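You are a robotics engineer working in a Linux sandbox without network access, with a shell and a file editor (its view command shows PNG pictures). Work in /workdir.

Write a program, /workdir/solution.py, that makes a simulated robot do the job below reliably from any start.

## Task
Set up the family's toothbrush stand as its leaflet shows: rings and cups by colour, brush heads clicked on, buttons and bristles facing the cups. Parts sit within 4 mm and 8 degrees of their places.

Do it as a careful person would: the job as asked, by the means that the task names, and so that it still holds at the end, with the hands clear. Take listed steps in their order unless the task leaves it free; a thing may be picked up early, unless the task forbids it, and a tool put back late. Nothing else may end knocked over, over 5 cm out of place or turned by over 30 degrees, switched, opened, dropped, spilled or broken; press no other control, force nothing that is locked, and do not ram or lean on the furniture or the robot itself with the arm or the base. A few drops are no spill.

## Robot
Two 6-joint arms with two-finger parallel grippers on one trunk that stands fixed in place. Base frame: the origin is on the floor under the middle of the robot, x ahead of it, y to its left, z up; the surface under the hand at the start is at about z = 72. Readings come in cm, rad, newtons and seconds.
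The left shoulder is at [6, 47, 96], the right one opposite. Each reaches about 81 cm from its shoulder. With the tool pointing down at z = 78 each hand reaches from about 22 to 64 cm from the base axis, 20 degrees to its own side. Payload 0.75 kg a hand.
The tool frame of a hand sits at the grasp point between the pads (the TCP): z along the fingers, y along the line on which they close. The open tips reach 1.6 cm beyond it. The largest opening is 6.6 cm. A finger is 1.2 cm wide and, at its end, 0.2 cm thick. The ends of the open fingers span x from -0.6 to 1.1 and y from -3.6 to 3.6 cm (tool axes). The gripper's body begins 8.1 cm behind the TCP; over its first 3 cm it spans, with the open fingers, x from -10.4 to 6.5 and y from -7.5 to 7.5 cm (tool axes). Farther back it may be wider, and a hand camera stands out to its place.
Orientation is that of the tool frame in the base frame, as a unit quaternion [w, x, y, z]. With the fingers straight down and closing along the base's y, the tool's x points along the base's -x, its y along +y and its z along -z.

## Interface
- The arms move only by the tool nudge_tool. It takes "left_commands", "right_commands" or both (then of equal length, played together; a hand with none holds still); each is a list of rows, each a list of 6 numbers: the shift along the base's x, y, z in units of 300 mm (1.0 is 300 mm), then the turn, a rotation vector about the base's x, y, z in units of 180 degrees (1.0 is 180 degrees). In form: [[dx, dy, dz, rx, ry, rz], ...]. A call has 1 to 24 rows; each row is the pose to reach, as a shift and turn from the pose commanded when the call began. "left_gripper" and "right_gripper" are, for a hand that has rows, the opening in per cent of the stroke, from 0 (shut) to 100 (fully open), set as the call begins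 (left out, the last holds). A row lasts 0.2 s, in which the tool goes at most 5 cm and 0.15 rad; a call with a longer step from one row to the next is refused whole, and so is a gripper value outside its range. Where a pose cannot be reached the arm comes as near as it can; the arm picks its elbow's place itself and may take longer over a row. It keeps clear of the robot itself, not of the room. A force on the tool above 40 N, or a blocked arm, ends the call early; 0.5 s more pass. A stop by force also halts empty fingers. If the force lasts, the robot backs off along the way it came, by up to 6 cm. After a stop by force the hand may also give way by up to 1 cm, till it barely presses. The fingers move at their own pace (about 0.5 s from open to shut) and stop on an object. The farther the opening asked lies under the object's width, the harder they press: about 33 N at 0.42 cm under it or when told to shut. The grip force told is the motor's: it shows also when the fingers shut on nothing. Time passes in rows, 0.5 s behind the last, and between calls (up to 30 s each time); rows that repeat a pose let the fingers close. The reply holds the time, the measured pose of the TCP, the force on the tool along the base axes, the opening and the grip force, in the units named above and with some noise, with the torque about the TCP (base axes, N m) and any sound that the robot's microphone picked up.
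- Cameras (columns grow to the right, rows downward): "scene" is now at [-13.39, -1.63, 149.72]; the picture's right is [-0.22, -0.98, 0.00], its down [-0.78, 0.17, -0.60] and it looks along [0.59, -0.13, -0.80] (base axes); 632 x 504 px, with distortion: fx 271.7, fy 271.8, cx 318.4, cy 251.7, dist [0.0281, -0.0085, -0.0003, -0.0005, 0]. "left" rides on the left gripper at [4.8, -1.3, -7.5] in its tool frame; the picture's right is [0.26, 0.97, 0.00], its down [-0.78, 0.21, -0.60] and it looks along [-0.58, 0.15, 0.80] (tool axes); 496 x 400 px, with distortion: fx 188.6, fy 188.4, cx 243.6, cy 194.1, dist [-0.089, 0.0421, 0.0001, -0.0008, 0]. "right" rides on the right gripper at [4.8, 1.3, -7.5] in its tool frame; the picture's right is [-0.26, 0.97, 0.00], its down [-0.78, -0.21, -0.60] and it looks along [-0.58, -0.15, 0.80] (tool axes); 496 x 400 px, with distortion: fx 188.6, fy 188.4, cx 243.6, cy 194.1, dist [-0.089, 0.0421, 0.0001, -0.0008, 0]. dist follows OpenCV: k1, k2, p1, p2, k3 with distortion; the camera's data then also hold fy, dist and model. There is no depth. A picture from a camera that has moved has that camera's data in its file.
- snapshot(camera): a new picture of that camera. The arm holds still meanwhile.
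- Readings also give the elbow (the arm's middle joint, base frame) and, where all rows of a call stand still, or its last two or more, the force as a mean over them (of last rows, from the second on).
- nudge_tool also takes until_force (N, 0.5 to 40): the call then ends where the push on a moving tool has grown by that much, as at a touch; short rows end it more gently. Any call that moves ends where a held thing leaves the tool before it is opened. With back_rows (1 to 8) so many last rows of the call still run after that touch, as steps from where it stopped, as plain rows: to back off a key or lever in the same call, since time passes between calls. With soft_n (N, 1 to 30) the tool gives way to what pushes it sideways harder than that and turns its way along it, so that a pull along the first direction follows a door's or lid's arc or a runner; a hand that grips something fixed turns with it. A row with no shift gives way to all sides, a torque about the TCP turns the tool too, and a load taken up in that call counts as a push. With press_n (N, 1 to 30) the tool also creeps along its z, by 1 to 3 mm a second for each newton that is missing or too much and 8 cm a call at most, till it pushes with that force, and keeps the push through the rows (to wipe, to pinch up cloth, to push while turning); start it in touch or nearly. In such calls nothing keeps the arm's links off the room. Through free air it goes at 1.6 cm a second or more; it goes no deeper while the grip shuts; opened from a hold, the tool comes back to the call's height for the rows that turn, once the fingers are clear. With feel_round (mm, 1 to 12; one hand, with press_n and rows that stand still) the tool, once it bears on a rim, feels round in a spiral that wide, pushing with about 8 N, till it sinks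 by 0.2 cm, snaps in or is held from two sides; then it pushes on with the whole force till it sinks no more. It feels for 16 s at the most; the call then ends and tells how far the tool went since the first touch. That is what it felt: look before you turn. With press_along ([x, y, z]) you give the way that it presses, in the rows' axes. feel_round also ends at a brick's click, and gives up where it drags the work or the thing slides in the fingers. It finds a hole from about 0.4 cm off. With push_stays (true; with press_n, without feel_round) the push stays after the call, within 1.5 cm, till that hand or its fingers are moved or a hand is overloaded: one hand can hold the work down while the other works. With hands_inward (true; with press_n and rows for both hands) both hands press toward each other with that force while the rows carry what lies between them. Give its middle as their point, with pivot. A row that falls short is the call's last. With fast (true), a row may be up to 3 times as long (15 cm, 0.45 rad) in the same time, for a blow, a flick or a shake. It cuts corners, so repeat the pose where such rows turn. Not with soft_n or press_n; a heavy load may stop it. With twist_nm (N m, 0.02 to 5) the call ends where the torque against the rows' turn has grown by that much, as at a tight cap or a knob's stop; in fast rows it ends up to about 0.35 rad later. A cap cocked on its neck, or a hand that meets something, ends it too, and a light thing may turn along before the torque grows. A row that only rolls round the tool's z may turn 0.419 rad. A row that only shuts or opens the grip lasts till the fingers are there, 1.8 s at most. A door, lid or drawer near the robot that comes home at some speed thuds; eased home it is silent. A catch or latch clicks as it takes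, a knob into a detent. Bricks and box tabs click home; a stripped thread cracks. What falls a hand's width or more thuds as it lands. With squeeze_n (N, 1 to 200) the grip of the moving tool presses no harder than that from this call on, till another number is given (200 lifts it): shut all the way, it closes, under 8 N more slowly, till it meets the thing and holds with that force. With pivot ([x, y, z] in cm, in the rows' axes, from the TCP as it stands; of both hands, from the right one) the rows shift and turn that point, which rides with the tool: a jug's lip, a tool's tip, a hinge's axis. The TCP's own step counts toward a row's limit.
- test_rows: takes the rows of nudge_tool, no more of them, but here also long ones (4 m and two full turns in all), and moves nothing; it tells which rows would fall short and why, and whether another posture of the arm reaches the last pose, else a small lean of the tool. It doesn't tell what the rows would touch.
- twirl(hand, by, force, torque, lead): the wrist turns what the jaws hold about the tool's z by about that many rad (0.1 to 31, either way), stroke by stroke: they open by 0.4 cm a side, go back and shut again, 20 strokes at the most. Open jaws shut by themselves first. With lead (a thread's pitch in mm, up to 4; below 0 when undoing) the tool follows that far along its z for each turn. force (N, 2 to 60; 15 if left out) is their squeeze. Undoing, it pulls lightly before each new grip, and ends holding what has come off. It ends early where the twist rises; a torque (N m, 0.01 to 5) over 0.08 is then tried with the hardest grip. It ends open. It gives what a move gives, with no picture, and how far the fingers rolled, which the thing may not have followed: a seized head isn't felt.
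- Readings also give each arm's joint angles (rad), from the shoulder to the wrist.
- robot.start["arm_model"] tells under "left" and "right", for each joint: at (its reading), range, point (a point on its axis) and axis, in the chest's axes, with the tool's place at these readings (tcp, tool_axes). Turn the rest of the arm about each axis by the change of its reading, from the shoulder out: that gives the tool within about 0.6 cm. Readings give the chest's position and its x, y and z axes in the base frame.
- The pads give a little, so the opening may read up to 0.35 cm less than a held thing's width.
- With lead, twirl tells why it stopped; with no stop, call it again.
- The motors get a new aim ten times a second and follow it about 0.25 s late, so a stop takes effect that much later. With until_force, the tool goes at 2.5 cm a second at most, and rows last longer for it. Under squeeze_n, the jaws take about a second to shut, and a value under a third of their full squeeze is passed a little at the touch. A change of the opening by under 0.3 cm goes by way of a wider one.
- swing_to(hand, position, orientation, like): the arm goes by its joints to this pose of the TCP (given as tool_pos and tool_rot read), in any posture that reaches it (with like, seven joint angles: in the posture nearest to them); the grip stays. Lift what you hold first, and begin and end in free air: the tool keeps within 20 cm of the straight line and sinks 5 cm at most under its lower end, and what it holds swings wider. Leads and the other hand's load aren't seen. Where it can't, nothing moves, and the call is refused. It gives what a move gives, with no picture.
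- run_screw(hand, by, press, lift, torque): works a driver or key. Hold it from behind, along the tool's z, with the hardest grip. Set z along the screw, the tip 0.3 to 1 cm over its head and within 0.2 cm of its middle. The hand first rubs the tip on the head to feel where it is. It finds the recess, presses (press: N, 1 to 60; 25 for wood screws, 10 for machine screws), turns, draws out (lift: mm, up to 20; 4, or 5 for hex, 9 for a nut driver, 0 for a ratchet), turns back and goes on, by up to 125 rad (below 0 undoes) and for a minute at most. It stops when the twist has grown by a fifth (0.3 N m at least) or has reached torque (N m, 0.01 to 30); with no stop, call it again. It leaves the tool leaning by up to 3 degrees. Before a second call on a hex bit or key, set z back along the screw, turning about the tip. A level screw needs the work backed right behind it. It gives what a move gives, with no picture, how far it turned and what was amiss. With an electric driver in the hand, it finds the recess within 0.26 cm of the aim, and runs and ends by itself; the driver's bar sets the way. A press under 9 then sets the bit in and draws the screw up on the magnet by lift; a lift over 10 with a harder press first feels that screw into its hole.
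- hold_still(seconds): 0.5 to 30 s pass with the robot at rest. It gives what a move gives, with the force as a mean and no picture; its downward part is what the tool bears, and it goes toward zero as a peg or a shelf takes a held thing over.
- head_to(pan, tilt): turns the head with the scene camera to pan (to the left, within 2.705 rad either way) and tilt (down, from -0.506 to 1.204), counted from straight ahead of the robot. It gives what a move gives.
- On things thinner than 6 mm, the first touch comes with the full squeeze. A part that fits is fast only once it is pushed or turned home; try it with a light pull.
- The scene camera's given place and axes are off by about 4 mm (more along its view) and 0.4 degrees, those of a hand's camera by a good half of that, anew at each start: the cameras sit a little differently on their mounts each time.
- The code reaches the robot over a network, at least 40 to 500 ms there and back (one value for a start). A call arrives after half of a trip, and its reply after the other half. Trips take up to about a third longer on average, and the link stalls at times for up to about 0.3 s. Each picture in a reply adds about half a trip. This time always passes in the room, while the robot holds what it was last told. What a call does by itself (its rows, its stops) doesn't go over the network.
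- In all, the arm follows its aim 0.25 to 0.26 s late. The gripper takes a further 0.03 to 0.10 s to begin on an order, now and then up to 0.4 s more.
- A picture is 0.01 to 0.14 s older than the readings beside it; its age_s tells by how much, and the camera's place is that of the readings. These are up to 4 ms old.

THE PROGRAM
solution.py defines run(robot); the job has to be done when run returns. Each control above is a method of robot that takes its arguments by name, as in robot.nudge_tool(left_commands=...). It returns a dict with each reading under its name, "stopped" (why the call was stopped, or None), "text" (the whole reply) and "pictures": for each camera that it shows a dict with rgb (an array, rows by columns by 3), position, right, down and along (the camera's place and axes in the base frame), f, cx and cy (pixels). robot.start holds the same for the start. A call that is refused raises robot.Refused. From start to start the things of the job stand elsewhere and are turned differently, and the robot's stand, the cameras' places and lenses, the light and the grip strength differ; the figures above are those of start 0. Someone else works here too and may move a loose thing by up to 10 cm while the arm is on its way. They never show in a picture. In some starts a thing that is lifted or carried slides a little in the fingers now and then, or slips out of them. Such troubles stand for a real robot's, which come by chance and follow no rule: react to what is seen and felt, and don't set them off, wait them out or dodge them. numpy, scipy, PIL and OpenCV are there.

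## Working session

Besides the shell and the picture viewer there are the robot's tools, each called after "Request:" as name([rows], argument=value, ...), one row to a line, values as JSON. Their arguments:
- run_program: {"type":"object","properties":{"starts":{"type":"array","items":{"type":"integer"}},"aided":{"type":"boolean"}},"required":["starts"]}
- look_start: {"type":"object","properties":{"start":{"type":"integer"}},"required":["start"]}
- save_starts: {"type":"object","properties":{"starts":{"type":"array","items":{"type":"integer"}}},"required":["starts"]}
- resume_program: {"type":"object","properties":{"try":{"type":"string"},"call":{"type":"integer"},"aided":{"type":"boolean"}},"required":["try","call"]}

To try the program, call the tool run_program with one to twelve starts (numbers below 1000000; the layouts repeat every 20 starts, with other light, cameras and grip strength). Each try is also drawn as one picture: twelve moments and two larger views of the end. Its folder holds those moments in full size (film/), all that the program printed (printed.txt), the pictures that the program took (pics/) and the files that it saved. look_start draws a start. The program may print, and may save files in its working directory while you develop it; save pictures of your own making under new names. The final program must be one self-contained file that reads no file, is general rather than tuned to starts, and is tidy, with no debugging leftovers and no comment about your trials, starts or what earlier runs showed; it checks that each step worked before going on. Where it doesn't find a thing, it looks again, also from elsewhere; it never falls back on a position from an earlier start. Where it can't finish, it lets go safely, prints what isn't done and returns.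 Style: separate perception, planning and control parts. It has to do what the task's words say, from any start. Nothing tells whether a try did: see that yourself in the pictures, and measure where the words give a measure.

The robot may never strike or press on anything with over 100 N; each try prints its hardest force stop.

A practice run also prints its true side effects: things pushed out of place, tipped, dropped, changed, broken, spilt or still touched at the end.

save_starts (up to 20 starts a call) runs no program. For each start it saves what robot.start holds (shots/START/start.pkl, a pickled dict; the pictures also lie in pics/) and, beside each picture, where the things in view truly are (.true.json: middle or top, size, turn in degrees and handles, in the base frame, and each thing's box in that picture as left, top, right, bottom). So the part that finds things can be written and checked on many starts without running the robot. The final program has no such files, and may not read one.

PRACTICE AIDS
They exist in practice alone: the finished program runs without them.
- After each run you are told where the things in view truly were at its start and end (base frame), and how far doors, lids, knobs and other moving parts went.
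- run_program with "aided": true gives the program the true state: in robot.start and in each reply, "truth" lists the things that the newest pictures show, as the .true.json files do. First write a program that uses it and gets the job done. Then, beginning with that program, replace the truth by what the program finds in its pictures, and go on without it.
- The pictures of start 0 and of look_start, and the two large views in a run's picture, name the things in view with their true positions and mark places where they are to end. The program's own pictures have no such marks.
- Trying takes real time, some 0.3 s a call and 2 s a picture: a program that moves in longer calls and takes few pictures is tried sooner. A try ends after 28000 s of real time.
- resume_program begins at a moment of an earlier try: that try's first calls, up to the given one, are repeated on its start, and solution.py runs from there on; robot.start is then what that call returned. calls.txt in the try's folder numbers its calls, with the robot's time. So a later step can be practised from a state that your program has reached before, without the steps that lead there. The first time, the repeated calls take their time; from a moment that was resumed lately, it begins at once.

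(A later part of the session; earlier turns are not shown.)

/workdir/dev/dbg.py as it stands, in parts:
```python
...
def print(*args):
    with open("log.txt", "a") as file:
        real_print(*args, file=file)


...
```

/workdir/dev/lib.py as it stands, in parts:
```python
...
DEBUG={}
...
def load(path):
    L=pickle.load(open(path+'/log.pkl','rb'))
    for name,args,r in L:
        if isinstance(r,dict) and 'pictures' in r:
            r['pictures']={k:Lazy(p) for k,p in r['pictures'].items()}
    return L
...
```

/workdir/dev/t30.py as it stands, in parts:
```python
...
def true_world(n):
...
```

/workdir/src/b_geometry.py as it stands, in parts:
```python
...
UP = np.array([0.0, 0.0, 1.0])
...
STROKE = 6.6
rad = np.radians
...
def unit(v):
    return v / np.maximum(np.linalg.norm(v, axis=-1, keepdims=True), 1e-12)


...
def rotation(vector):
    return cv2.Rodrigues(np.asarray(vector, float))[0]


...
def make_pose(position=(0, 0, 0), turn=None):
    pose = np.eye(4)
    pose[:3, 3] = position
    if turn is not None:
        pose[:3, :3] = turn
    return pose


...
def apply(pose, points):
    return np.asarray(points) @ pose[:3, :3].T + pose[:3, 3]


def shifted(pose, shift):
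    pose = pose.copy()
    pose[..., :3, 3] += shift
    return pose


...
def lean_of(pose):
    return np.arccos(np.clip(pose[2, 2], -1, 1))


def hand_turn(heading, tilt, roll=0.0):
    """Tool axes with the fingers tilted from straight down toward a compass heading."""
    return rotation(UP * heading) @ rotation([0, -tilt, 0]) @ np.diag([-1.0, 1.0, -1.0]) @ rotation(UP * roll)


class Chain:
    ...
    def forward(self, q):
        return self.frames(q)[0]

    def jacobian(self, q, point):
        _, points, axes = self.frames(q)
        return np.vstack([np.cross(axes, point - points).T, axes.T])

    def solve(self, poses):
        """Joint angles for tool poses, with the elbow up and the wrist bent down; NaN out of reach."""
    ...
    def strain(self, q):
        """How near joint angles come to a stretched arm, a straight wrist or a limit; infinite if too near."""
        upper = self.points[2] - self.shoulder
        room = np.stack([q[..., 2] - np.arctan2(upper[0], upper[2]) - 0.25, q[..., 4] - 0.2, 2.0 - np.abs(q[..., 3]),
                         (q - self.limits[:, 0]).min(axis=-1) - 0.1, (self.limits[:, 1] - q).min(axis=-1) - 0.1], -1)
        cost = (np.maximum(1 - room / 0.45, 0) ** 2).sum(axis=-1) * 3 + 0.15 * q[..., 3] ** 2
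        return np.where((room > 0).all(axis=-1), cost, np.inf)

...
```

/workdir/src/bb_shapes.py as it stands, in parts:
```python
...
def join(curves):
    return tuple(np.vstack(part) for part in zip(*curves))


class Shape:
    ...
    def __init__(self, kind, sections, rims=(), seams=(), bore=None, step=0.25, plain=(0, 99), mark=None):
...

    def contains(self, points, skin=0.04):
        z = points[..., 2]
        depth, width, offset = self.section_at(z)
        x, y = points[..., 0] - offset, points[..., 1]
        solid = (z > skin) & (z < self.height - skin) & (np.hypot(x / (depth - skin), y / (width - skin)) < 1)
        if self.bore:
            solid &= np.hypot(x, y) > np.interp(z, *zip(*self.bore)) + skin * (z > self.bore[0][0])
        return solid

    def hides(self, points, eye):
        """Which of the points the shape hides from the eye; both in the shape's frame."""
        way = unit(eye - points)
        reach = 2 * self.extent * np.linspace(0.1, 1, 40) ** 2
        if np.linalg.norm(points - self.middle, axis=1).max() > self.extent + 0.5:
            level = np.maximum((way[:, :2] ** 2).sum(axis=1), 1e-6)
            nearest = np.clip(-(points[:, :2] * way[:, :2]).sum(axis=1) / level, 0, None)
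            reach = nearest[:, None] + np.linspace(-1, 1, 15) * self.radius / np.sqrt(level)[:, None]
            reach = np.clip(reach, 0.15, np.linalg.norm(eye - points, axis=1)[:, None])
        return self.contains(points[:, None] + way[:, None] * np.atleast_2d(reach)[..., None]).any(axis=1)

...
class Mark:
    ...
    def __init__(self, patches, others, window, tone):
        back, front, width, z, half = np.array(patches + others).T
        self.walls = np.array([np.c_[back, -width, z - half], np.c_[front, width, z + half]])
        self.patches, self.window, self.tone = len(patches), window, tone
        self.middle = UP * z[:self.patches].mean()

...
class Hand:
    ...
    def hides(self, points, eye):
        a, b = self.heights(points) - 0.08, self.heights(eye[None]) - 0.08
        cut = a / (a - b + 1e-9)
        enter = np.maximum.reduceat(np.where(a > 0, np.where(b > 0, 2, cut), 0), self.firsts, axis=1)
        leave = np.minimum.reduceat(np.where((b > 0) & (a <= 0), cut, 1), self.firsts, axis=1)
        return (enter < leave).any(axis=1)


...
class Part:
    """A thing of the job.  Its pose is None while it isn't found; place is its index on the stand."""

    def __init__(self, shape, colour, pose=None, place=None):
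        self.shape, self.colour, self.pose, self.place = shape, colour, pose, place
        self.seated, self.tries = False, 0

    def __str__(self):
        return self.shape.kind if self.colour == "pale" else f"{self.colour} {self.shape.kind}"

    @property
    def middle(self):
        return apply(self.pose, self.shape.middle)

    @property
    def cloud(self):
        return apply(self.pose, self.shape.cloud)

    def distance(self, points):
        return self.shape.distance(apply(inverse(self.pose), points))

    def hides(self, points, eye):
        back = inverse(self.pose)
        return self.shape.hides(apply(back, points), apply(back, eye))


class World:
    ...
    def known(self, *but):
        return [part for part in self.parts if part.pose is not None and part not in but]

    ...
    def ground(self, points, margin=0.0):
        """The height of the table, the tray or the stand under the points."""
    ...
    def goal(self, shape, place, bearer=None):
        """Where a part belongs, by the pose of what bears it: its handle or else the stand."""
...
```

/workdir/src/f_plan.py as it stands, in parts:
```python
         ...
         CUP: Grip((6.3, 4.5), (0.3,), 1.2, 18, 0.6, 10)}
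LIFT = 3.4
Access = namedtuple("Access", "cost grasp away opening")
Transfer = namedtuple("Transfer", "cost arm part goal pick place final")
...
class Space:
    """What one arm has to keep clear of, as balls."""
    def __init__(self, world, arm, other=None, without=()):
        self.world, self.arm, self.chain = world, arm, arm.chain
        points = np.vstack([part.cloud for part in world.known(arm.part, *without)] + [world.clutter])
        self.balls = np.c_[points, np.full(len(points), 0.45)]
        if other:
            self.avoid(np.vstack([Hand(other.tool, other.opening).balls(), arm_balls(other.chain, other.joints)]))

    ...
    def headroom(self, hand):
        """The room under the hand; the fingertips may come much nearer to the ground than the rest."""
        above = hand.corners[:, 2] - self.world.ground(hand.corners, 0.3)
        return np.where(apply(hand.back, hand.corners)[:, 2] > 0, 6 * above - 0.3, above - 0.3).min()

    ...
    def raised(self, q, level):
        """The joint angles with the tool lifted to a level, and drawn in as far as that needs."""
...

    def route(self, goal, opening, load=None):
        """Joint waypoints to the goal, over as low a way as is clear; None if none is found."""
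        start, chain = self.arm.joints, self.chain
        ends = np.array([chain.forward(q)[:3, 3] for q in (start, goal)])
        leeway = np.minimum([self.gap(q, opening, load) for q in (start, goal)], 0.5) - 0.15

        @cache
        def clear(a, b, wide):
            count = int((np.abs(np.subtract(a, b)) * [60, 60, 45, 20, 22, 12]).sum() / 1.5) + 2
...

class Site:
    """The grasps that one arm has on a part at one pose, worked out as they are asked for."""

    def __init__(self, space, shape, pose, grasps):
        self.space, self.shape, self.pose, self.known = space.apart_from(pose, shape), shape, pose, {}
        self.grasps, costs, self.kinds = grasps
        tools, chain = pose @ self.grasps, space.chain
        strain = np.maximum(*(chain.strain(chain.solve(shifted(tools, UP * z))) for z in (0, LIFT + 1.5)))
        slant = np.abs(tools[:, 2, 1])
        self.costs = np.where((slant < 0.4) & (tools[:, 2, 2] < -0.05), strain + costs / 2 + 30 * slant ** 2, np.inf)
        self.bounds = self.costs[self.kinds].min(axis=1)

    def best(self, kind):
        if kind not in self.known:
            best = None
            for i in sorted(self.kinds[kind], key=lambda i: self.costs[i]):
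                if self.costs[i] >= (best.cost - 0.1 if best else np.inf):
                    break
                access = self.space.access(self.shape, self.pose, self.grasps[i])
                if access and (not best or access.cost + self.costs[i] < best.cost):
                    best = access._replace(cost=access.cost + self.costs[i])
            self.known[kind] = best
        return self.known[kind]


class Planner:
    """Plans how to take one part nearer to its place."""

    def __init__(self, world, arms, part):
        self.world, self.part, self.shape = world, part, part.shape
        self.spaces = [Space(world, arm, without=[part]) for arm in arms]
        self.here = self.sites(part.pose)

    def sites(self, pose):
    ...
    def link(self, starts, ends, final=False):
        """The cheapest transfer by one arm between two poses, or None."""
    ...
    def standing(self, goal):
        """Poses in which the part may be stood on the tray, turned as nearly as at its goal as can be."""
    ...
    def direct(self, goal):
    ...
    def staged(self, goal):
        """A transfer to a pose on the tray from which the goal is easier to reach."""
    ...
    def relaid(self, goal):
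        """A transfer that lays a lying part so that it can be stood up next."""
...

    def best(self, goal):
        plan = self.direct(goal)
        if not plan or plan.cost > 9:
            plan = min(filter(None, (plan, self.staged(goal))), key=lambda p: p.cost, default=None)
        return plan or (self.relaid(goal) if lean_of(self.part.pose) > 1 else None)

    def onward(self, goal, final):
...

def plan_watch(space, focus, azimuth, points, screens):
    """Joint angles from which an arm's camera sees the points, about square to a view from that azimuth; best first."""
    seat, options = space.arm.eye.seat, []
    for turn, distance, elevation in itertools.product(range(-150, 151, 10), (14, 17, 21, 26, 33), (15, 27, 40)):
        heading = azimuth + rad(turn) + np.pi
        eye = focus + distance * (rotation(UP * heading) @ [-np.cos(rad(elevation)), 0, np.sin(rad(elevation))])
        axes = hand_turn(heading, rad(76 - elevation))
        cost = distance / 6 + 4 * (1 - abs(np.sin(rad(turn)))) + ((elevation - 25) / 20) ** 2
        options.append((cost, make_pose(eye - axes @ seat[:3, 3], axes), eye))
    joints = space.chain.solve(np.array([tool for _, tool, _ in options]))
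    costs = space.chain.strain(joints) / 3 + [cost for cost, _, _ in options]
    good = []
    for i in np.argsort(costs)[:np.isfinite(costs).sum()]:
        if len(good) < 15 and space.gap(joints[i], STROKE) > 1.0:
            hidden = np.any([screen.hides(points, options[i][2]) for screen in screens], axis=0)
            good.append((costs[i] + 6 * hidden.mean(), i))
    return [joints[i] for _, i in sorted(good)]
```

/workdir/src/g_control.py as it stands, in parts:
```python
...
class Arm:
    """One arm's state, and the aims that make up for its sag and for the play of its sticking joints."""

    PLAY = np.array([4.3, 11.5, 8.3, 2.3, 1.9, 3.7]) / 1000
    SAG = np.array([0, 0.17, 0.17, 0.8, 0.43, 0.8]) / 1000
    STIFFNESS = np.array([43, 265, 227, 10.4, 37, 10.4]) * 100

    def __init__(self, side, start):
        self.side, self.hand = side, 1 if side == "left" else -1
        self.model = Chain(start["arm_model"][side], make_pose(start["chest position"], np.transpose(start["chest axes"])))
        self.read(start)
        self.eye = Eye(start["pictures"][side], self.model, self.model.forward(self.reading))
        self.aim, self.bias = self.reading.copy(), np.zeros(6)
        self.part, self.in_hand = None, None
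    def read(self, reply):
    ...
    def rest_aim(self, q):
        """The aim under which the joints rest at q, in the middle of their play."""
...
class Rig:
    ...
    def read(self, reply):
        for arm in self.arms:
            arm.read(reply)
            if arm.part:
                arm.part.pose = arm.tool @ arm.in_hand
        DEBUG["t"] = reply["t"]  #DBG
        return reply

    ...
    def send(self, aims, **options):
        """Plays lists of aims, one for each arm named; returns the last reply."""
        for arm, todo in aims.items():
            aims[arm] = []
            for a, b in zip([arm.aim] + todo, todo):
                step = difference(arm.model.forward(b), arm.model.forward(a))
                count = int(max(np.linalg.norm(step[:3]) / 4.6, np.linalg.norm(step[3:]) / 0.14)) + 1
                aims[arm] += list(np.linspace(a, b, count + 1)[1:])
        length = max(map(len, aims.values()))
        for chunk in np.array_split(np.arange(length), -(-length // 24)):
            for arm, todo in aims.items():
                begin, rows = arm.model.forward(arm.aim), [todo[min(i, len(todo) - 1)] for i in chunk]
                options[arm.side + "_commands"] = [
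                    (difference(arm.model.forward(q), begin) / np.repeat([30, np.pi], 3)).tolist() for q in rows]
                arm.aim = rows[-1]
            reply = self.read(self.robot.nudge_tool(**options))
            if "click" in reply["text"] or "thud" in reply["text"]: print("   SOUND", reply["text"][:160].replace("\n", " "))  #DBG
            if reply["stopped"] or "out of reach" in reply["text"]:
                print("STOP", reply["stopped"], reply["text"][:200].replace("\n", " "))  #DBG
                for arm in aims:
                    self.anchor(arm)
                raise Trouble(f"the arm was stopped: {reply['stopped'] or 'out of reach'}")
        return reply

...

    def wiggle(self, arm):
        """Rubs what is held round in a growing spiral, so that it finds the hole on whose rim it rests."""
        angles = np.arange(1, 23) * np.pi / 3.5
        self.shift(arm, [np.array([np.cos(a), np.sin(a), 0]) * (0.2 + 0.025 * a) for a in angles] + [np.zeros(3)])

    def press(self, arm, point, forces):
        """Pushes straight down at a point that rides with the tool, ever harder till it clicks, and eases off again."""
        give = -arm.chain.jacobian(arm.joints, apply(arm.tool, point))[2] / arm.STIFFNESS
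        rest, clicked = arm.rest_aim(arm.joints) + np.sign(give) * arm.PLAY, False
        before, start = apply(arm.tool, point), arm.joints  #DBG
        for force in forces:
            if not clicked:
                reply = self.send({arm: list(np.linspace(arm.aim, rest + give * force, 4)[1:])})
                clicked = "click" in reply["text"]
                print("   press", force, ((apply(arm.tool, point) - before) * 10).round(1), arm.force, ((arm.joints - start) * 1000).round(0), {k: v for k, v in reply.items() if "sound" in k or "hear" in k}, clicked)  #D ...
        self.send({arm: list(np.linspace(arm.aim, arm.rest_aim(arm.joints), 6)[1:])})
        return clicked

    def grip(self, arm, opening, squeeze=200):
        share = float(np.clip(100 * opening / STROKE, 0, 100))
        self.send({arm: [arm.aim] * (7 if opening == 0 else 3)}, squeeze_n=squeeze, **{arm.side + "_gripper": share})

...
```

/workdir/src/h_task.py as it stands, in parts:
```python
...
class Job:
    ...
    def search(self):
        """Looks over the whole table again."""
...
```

```bash
cd /workdir; export OMP_NUM_THREADS=1 OPENBLAS_NUM_THREADS=1; cp -r src /tmp/src_015; python3 - <<'E'
import pickle,glob,collections
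c=collections.Counter()
for f in glob.glob('/workdir/runs/015*/log.pkl'):
    for n,a,r in pickle.load(open(f,'rb')):
        if isinstance(r,dict): c[r.get('heard')]+=1
print(c)
def sub(f,a,b):
    s=open(f).read();assert s.count(a)==1,(f,a,s.count(a));open(f,'w').write(s.replace(a,b))
f='src/bb_shapes.py'
sub(f,'''    def contains(self, points, skin=0.04):''','''    def contains(self, points, hollow, skin=0.04):''')
sub(f,'''        if self.bore:
            solid''','''        if hollow and self.bore:
            solid''')
sub(f,'''        if np.linalg.norm(points - self.middle, axis=1).max() > self.extent + 0.5:
''','''        own = np.linalg.norm(points - self.middle, axis=1).max() < self.extent + 0.1
        if not own:
''')
sub(f,'''np.atleast_2d(reach)[..., None]).any(axis=1)''','''np.atleast_2d(reach)[..., None], own).any(axis=1)''')
sub(f,'''        self.seated, self.tries = False, 0
''','''        self.seated = self.clicked = self.faint = False
        self.tries = 0
''')
sub(f,'''    """A thing of the job.  Its pose is None while it isn't found; place is its index on the stand."""''',
'''    """A thing of the job.  Its pose is None while it isn't found; place is its index on the stand.

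    It is seated once it was seen to sit right, and faint if it doesn't show well from afar.
    """''')
f='src/f_plan.py'
sub(f,'''LIFT = 3.4
''','''LIFT, OPEN = 3.4, 1.2
# The robot's platform, with the berth that the arms give it: the height of its top, and balls along its front edge.
PLATFORM_TOP = 83.0
PLATFORM_EDGE = np.array([(16.5, y, z, 3.3) for y in range(-36, 37, 2) for z in (80, 77)])
''')
sub(f,'''        self.balls = np.c_[points, np.full(len(points), 0.45)]
''','''        self.balls = np.vstack([np.c_[points, np.full(len(points), 0.45)], PLATFORM_EDGE])
''')
sub(f,'''        above = hand.corners[:, 2] - self.world.ground(hand.corners, 0.3)
''','''        below = np.where(hand.corners[:, 0] < PLATFORM_EDGE[0, 0], PLATFORM_TOP, self.world.ground(hand.corners, 0.3))
        above = hand.corners[:, 2] - below
''')
s=open(f).read()
i,j=s.index('    def route(self, goal'),s.index('class Site:')
s=s[:i]+'''    def way_out(self, q, opening, load):
        """Joint angles from q along the roomiest straight line into the open; None if there is none."""
        tool, gap = self.chain.forward(q), self.gap(q, opening, load)
        if gap >= OPEN:
            return [q]
        best, merit = None, min(gap, 0.1) - 0.4
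        ways = unit(np.array([way for way in itertools.product((0, -1, 1), repeat=3) if any(way)]))
        for way in np.vstack([UP, ways @ tool[:3, :3].T, ways]):
            path, least = [q], np.inf
            for reach in np.arange(0.7, 14, 0.7):
                path.append(self.chain.solve(shifted(tool, way * reach)))
                if not np.abs(path[-1] - path[-2]).max() < 0.2:
                    break
                gap = self.gap(path[-1], opening, load)
                least = min(least, gap - 0.04 * reach)
                if least <= merit:
                    break
                if gap >= OPEN:
                    best, merit = path, least
                    break
        return best

    def route(self, goal, opening, load=None):
        """The way to the goal as stretches of joint waypoints, each with its pace; None if none is found."""
        chain = self.chain
        outward, inward = (self.way_out(q, opening, load) for q in (self.arm.joints, goal))
        if not outward or not inward:
            return None
        start, end = outward[-1], inward[-1]
        levels = min(chain.forward(q)[2, 3] for q in (start, end)) + np.array([3, 6, 9, 12, 15, 19, 24])

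        @cache
        def clear(a, b, room):
            count = int((np.abs(np.subtract(a, b)) * [60, 60, 45, 20, 22, 12]).sum() / 1.5) + 2
            return all(self.gap(q, opening, load) > room for q in np.random.default_rng(0).permutation(np.linspace(a, b, count)))

        def ways():
            yield OPEN - 0.2, []
            for room, level in itertools.product((OPEN - 0.2, 0.6), levels):
                yield room, [self.raised(start, level), self.raised(end, level)]
            chance = np.random.default_rng(1)
            for _ in range(300):
                first, last = (self.raised(q + chance.normal(size=6) * chance.choice([0, 0.1]), chance.choice(levels)) for q in (start, end))
                middle = self.raised((first + last) / 2 + chance.normal(size=6) * 0.2, chance.choice(levels))
                if max(chain.strain(q) for q in (first, middle, last)) < np.inf:
                    yield 0.6, [first, middle, last]

        for room, way in ways():
            legs = list(itertools.pairwise(tuple(q) for q in [start] + way + [end]))
            if all(clear(a, b, room) for a, b in legs):
                legs = [([np.array(b)], 1.8 if load else 2.4) for a, b in legs if np.abs(np.subtract(a, b)).max() > 1e-3]
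                return [leg for leg in [(outward[1:], 1.0)] + legs + [(inward[-2::-1], 1.0)] if leg[0]]
        return None


'''+s[j:]
i=s.index('def plan_watch')
s=s[:i]+'''def plan_step(world, arms, parts, goal):
    """The next move toward having one of the parts, the fittest first, at the goal; None if there is none."""
    planners, plans = [], []
    for rank, part in enumerate(parts):
        planners.append(Planner(world, arms, part))
        plan = planners[-1].direct(goal)
        plans += [plan._replace(cost=plan.cost + 2 * rank)] if plan else []
        if any(plan.cost < 2 * rank + 4 for plan in plans):
            break
    if all(plan.cost > 9 for plan in plans):
        plans += filter(None, [planners[0].roundabout(goal)])
    return min(plans, key=lambda plan: plan.cost) if plans else plan_clearing(world, arms, parts[0], goal)


def plan_clearing(world, arms, part, goal):
    """A move that takes aside a loose part that keeps the hands from this one or from its goal."""
    ends = np.array([part.middle, goal[:3, 3]])
    for other in sorted(world.known(part), key=lambda p: cdist([p.middle], ends).min()):
        if not other.seated and cdist([other.middle], ends).min() < 14:
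            planner = Planner(world, arms, part, [other])
            plan = (planner.direct(goal) or planner.roundabout(goal)) and Planner(world, arms, other).aside(goal, part.middle)
            if plan:
                return plan
    return None


def plan_views(space, focus, bearings, points, screens, distances):
    """Joint angles from which an arm's camera sees the points, best first.  bearings: pairs of azimuth and cost."""
    seat, options = space.arm.eye.seat, []
    for (azimuth, cost), distance, elevation in itertools.product(bearings, distances, (15, 27, 40)):
        eye = focus + distance * (rotation(UP * azimuth) @ [np.cos(rad(elevation)), 0, np.sin(rad(elevation))])
        axes = hand_turn(azimuth + np.pi, rad(76 - elevation))
        options.append((cost + distance / 6 + ((elevation - 25) / 20) ** 2, make_pose(eye - axes @ seat[:3, 3], axes), eye))
    joints = space.chain.solve(np.array([tool for _, tool, _ in options]))
    costs = space.chain.strain(joints) / 3 + [cost for cost, _, _ in options]
    good = []
    for i in np.argsort(costs)[:np.isfinite(costs).sum()]:
        if len(good) < 15 and space.gap(joints[i], STROKE) > OPEN:
            hidden = np.any([screen.hides(points, options[i][2]) for screen in screens], axis=0)
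            good.append((costs[i] + 6 * hidden.mean(), i))
    return [(cost, joints[i]) for cost, i in sorted(good)]
'''
open(f,'w').write(s)
sub(f,'''    def __init__(self, world, arms, part):
        self.world, self.part, self.shape = world, part, part.shape
        self.spaces = [Space(world, arm, without=[part]) for arm in arms]''','''    def __init__(self, world, arms, part, without=()):
        self.world, self.part, self.shape = world, part, part.shape
        self.spaces = [Space(world, arm, without=[part, *without]) for arm in arms]''')
sub(f,'''    def best(self, goal):
        plan = self.direct(goal)
        if not plan or plan.cost > 9:
            plan = min(filter(None, (plan, self.staged(goal))), key=lambda p: p.cost, default=None)
        return plan or (self.relaid(goal) if lean_of(self.part.pose) > 1 else None)
''','''    def roundabout(self, goal):
        return self.staged(goal) or (self.relaid(goal) if lean_of(self.part.pose) > 1 else None)

    def aside(self, goal, point):
        """A transfer to a pose on the tray that is well away from a point."""
        poses = (pose for pose in self.standing(shifted(goal, 2 * (self.world.tray[:3, 3] - point)))
                 if np.linalg.norm(pose[:2, 3] - point[:2]) > 12)
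        return next(filter(None, (self.link(self.here, self.sites(pose)) for pose in poses)), None)
''')
f='src/g_control.py'
sub(f,'np.array([43, 265, 227, 10.4, 37, 10.4]) * 100','np.array([100, 260, 235, 50, 100, 50]) * 100')
s=open(f).read()
i,j=s.index('    def wiggle('),s.index('    def grip(')
s=s[:i]+'''    def press(self, arm, point, forces):
        """Pushes straight down at a point that rides with the tool, ever harder till the held part clicks, and eases off."""
        give = -arm.chain.jacobian(arm.joints, apply(arm.tool, point))[2] / arm.STIFFNESS
        rest = arm.rest_aim(arm.joints) + np.sign(give) * arm.PLAY
        before, start = apply(arm.tool, point), arm.joints  #DBG
        for force in forces:
            if not arm.part.clicked:
                self.send({arm: list(np.linspace(arm.aim, rest + give * force, 4)[1:])})
                print("   press", force, ((apply(arm.tool, point) - before) * 10).round(1), arm.force, ((arm.joints - start) * 1000).round(0), arm.part.clicked)  #DBG
        self.send({arm: list(np.linspace(arm.aim, arm.rest_aim(arm.joints), 6)[1:])})

'''+s[j:]
open(f,'w').write(s)
sub(f,'''                arm.part.pose = arm.tool @ arm.in_hand
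        DEBUG''','''                arm.part.pose = arm.tool @ arm.in_hand
                arm.part.clicked |= "snap" in str(reply.get("heard"))
        DEBUG''')
sub(f,'''            if "click" in reply["text"] or "thud" in reply["text"]: print("   SOUND", reply["text"][:160].replace("\\n", " "))  #DBG''',
'''            if reply.get("heard"): print("   SOUND", reply["heard"])  #DBG''')
sub(f,'''print("STOP", reply["stopped"], reply["text"][:200].replace("\\n", " "))''','''print("STOP", reply["stopped"], [l for l in reply["text"].split("\\n") if "reach" in l])''')
E
cat > dev/t61.py <<'E'
exec(open('/workdir/dev/t30.py').read().split("if __name__")[0])
import re
w=true_world(0)
for p in w.parts:p.pose=None
w.clutter=np.array([[90.,0,0]]);w.stand=shifted(w.stand,-30*UP)
sp=Space(w,arms[0]);o=pickle.load(open('runs/016_start0/body.pkl','rb'))
for i in range(0,len(o),20):
    s=[]
    for h,t,r,x,y,txt in o[i:i+10]:
        m=re.search(r'row 3[^;]*; short by ([\d.]+)',txt);z0=None
        for z in np.arange(90,70,-.1):
            q=sp.chain.solve(make_pose((x,y,z),hand_turn(*rad([h,t,r]))))
            if np.isfinite(q).all() and sp.gap(q,6.6)<0:z0=z;break
        s.append('%d:%s/%s'%(x,'%.1f'%(70+float(m.group(1))) if m else '-','%.1f'%z0 if z0 else '-'))
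    print(h,t,r,' '.join(s))
E
python3 dev/t61.py
```

```text
Counter({None: 7637, 'snap': 9})
0 0 0 14:84.6/84.8 17:84.6/84.8 20:78.7/84.8 22:75.9/76.9 24:74.6/76.0 26:-/76.0 28:-/- 30:-/- 33:-/- 36:-/-
0 20 0 14:84.8/84.8 17:84.8/85.3 20:80.9/82.7 22:78.7/79.5 24:78.2/78.6 26:77.5/79.2 28:-/77.0 30:-/71.5 33:-/- 36:-/-
0 35 0 14:84.6/84.8 17:84.6/86.2 20:81.7/82.8 22:80.6/81.0 24:80.2/81.0 26:80.2/81.7 28:73.4/80.6 30:71.4/77.7 33:-/- 36:-/-
0 50 0 14:84.5/84.7 17:84.2/85.0 20:82.5/83.5 22:82.5/83.5 24:82.5/83.5 26:82.5/84.8 28:82.3/83.1 30:76.9/81.4 33:74.7/78.9 36:-/73.1
-45 35 0 14:84.5/85.7 17:84.5/86.1 20:84.2/85.7 22:82.4/85.7 24:80.8/82.3 26:79.2/81.8 28:-/81.3 30:-/77.3 33:-/71.7 36:-/-
-90 35 0 14:84.6/85.9 17:84.5/85.9 20:84.6/85.9 22:82.5/85.9 24:77.7/82.1 26:-/78.9 28:-/- 30:-/- 33:-/- 36:-/-
-90 0 0 14:84.5/84.8 17:84.4/84.8 20:84.2/84.8 22:82.2/84.8 24:75.2/80.3 26:-/75.3 28:-/- 30:-/- 33:-/- 36:-/-
-45 50 0 14:84.4/85.7 17:84.4/86.2 20:83.9/85.7 22:83.0/84.7 24:82.6/84.7 26:82.1/84.7 28:78.6/83.5 30:72.8/81.1 33:-/76.8 36:-/-
-90 66 0 14:85.5/87.1 17:85.5/87.1 20:84.2/87.1 22:83.4/87.1 24:81.3/83.9 26:-/82.9 28:-/- 30:-/- 33:-/- 36:-/-
0 35 180 14:84.2/84.6 17:83.9/86.1 20:81.7/83.0 22:80.6/83.0 24:80.6/83.0 26:80.6/83.0 28:80.7/83.0 30:80.7/83.0 33:79.7/83.8 36:-/79.5
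-135 35 0 14:84.5/86.1 17:84.5/85.7 20:84.5/86.1 22:-/85.1 24:-/83.1 26:-/- 28:-/- 30:-/- 33:-/- 36:-/-
```

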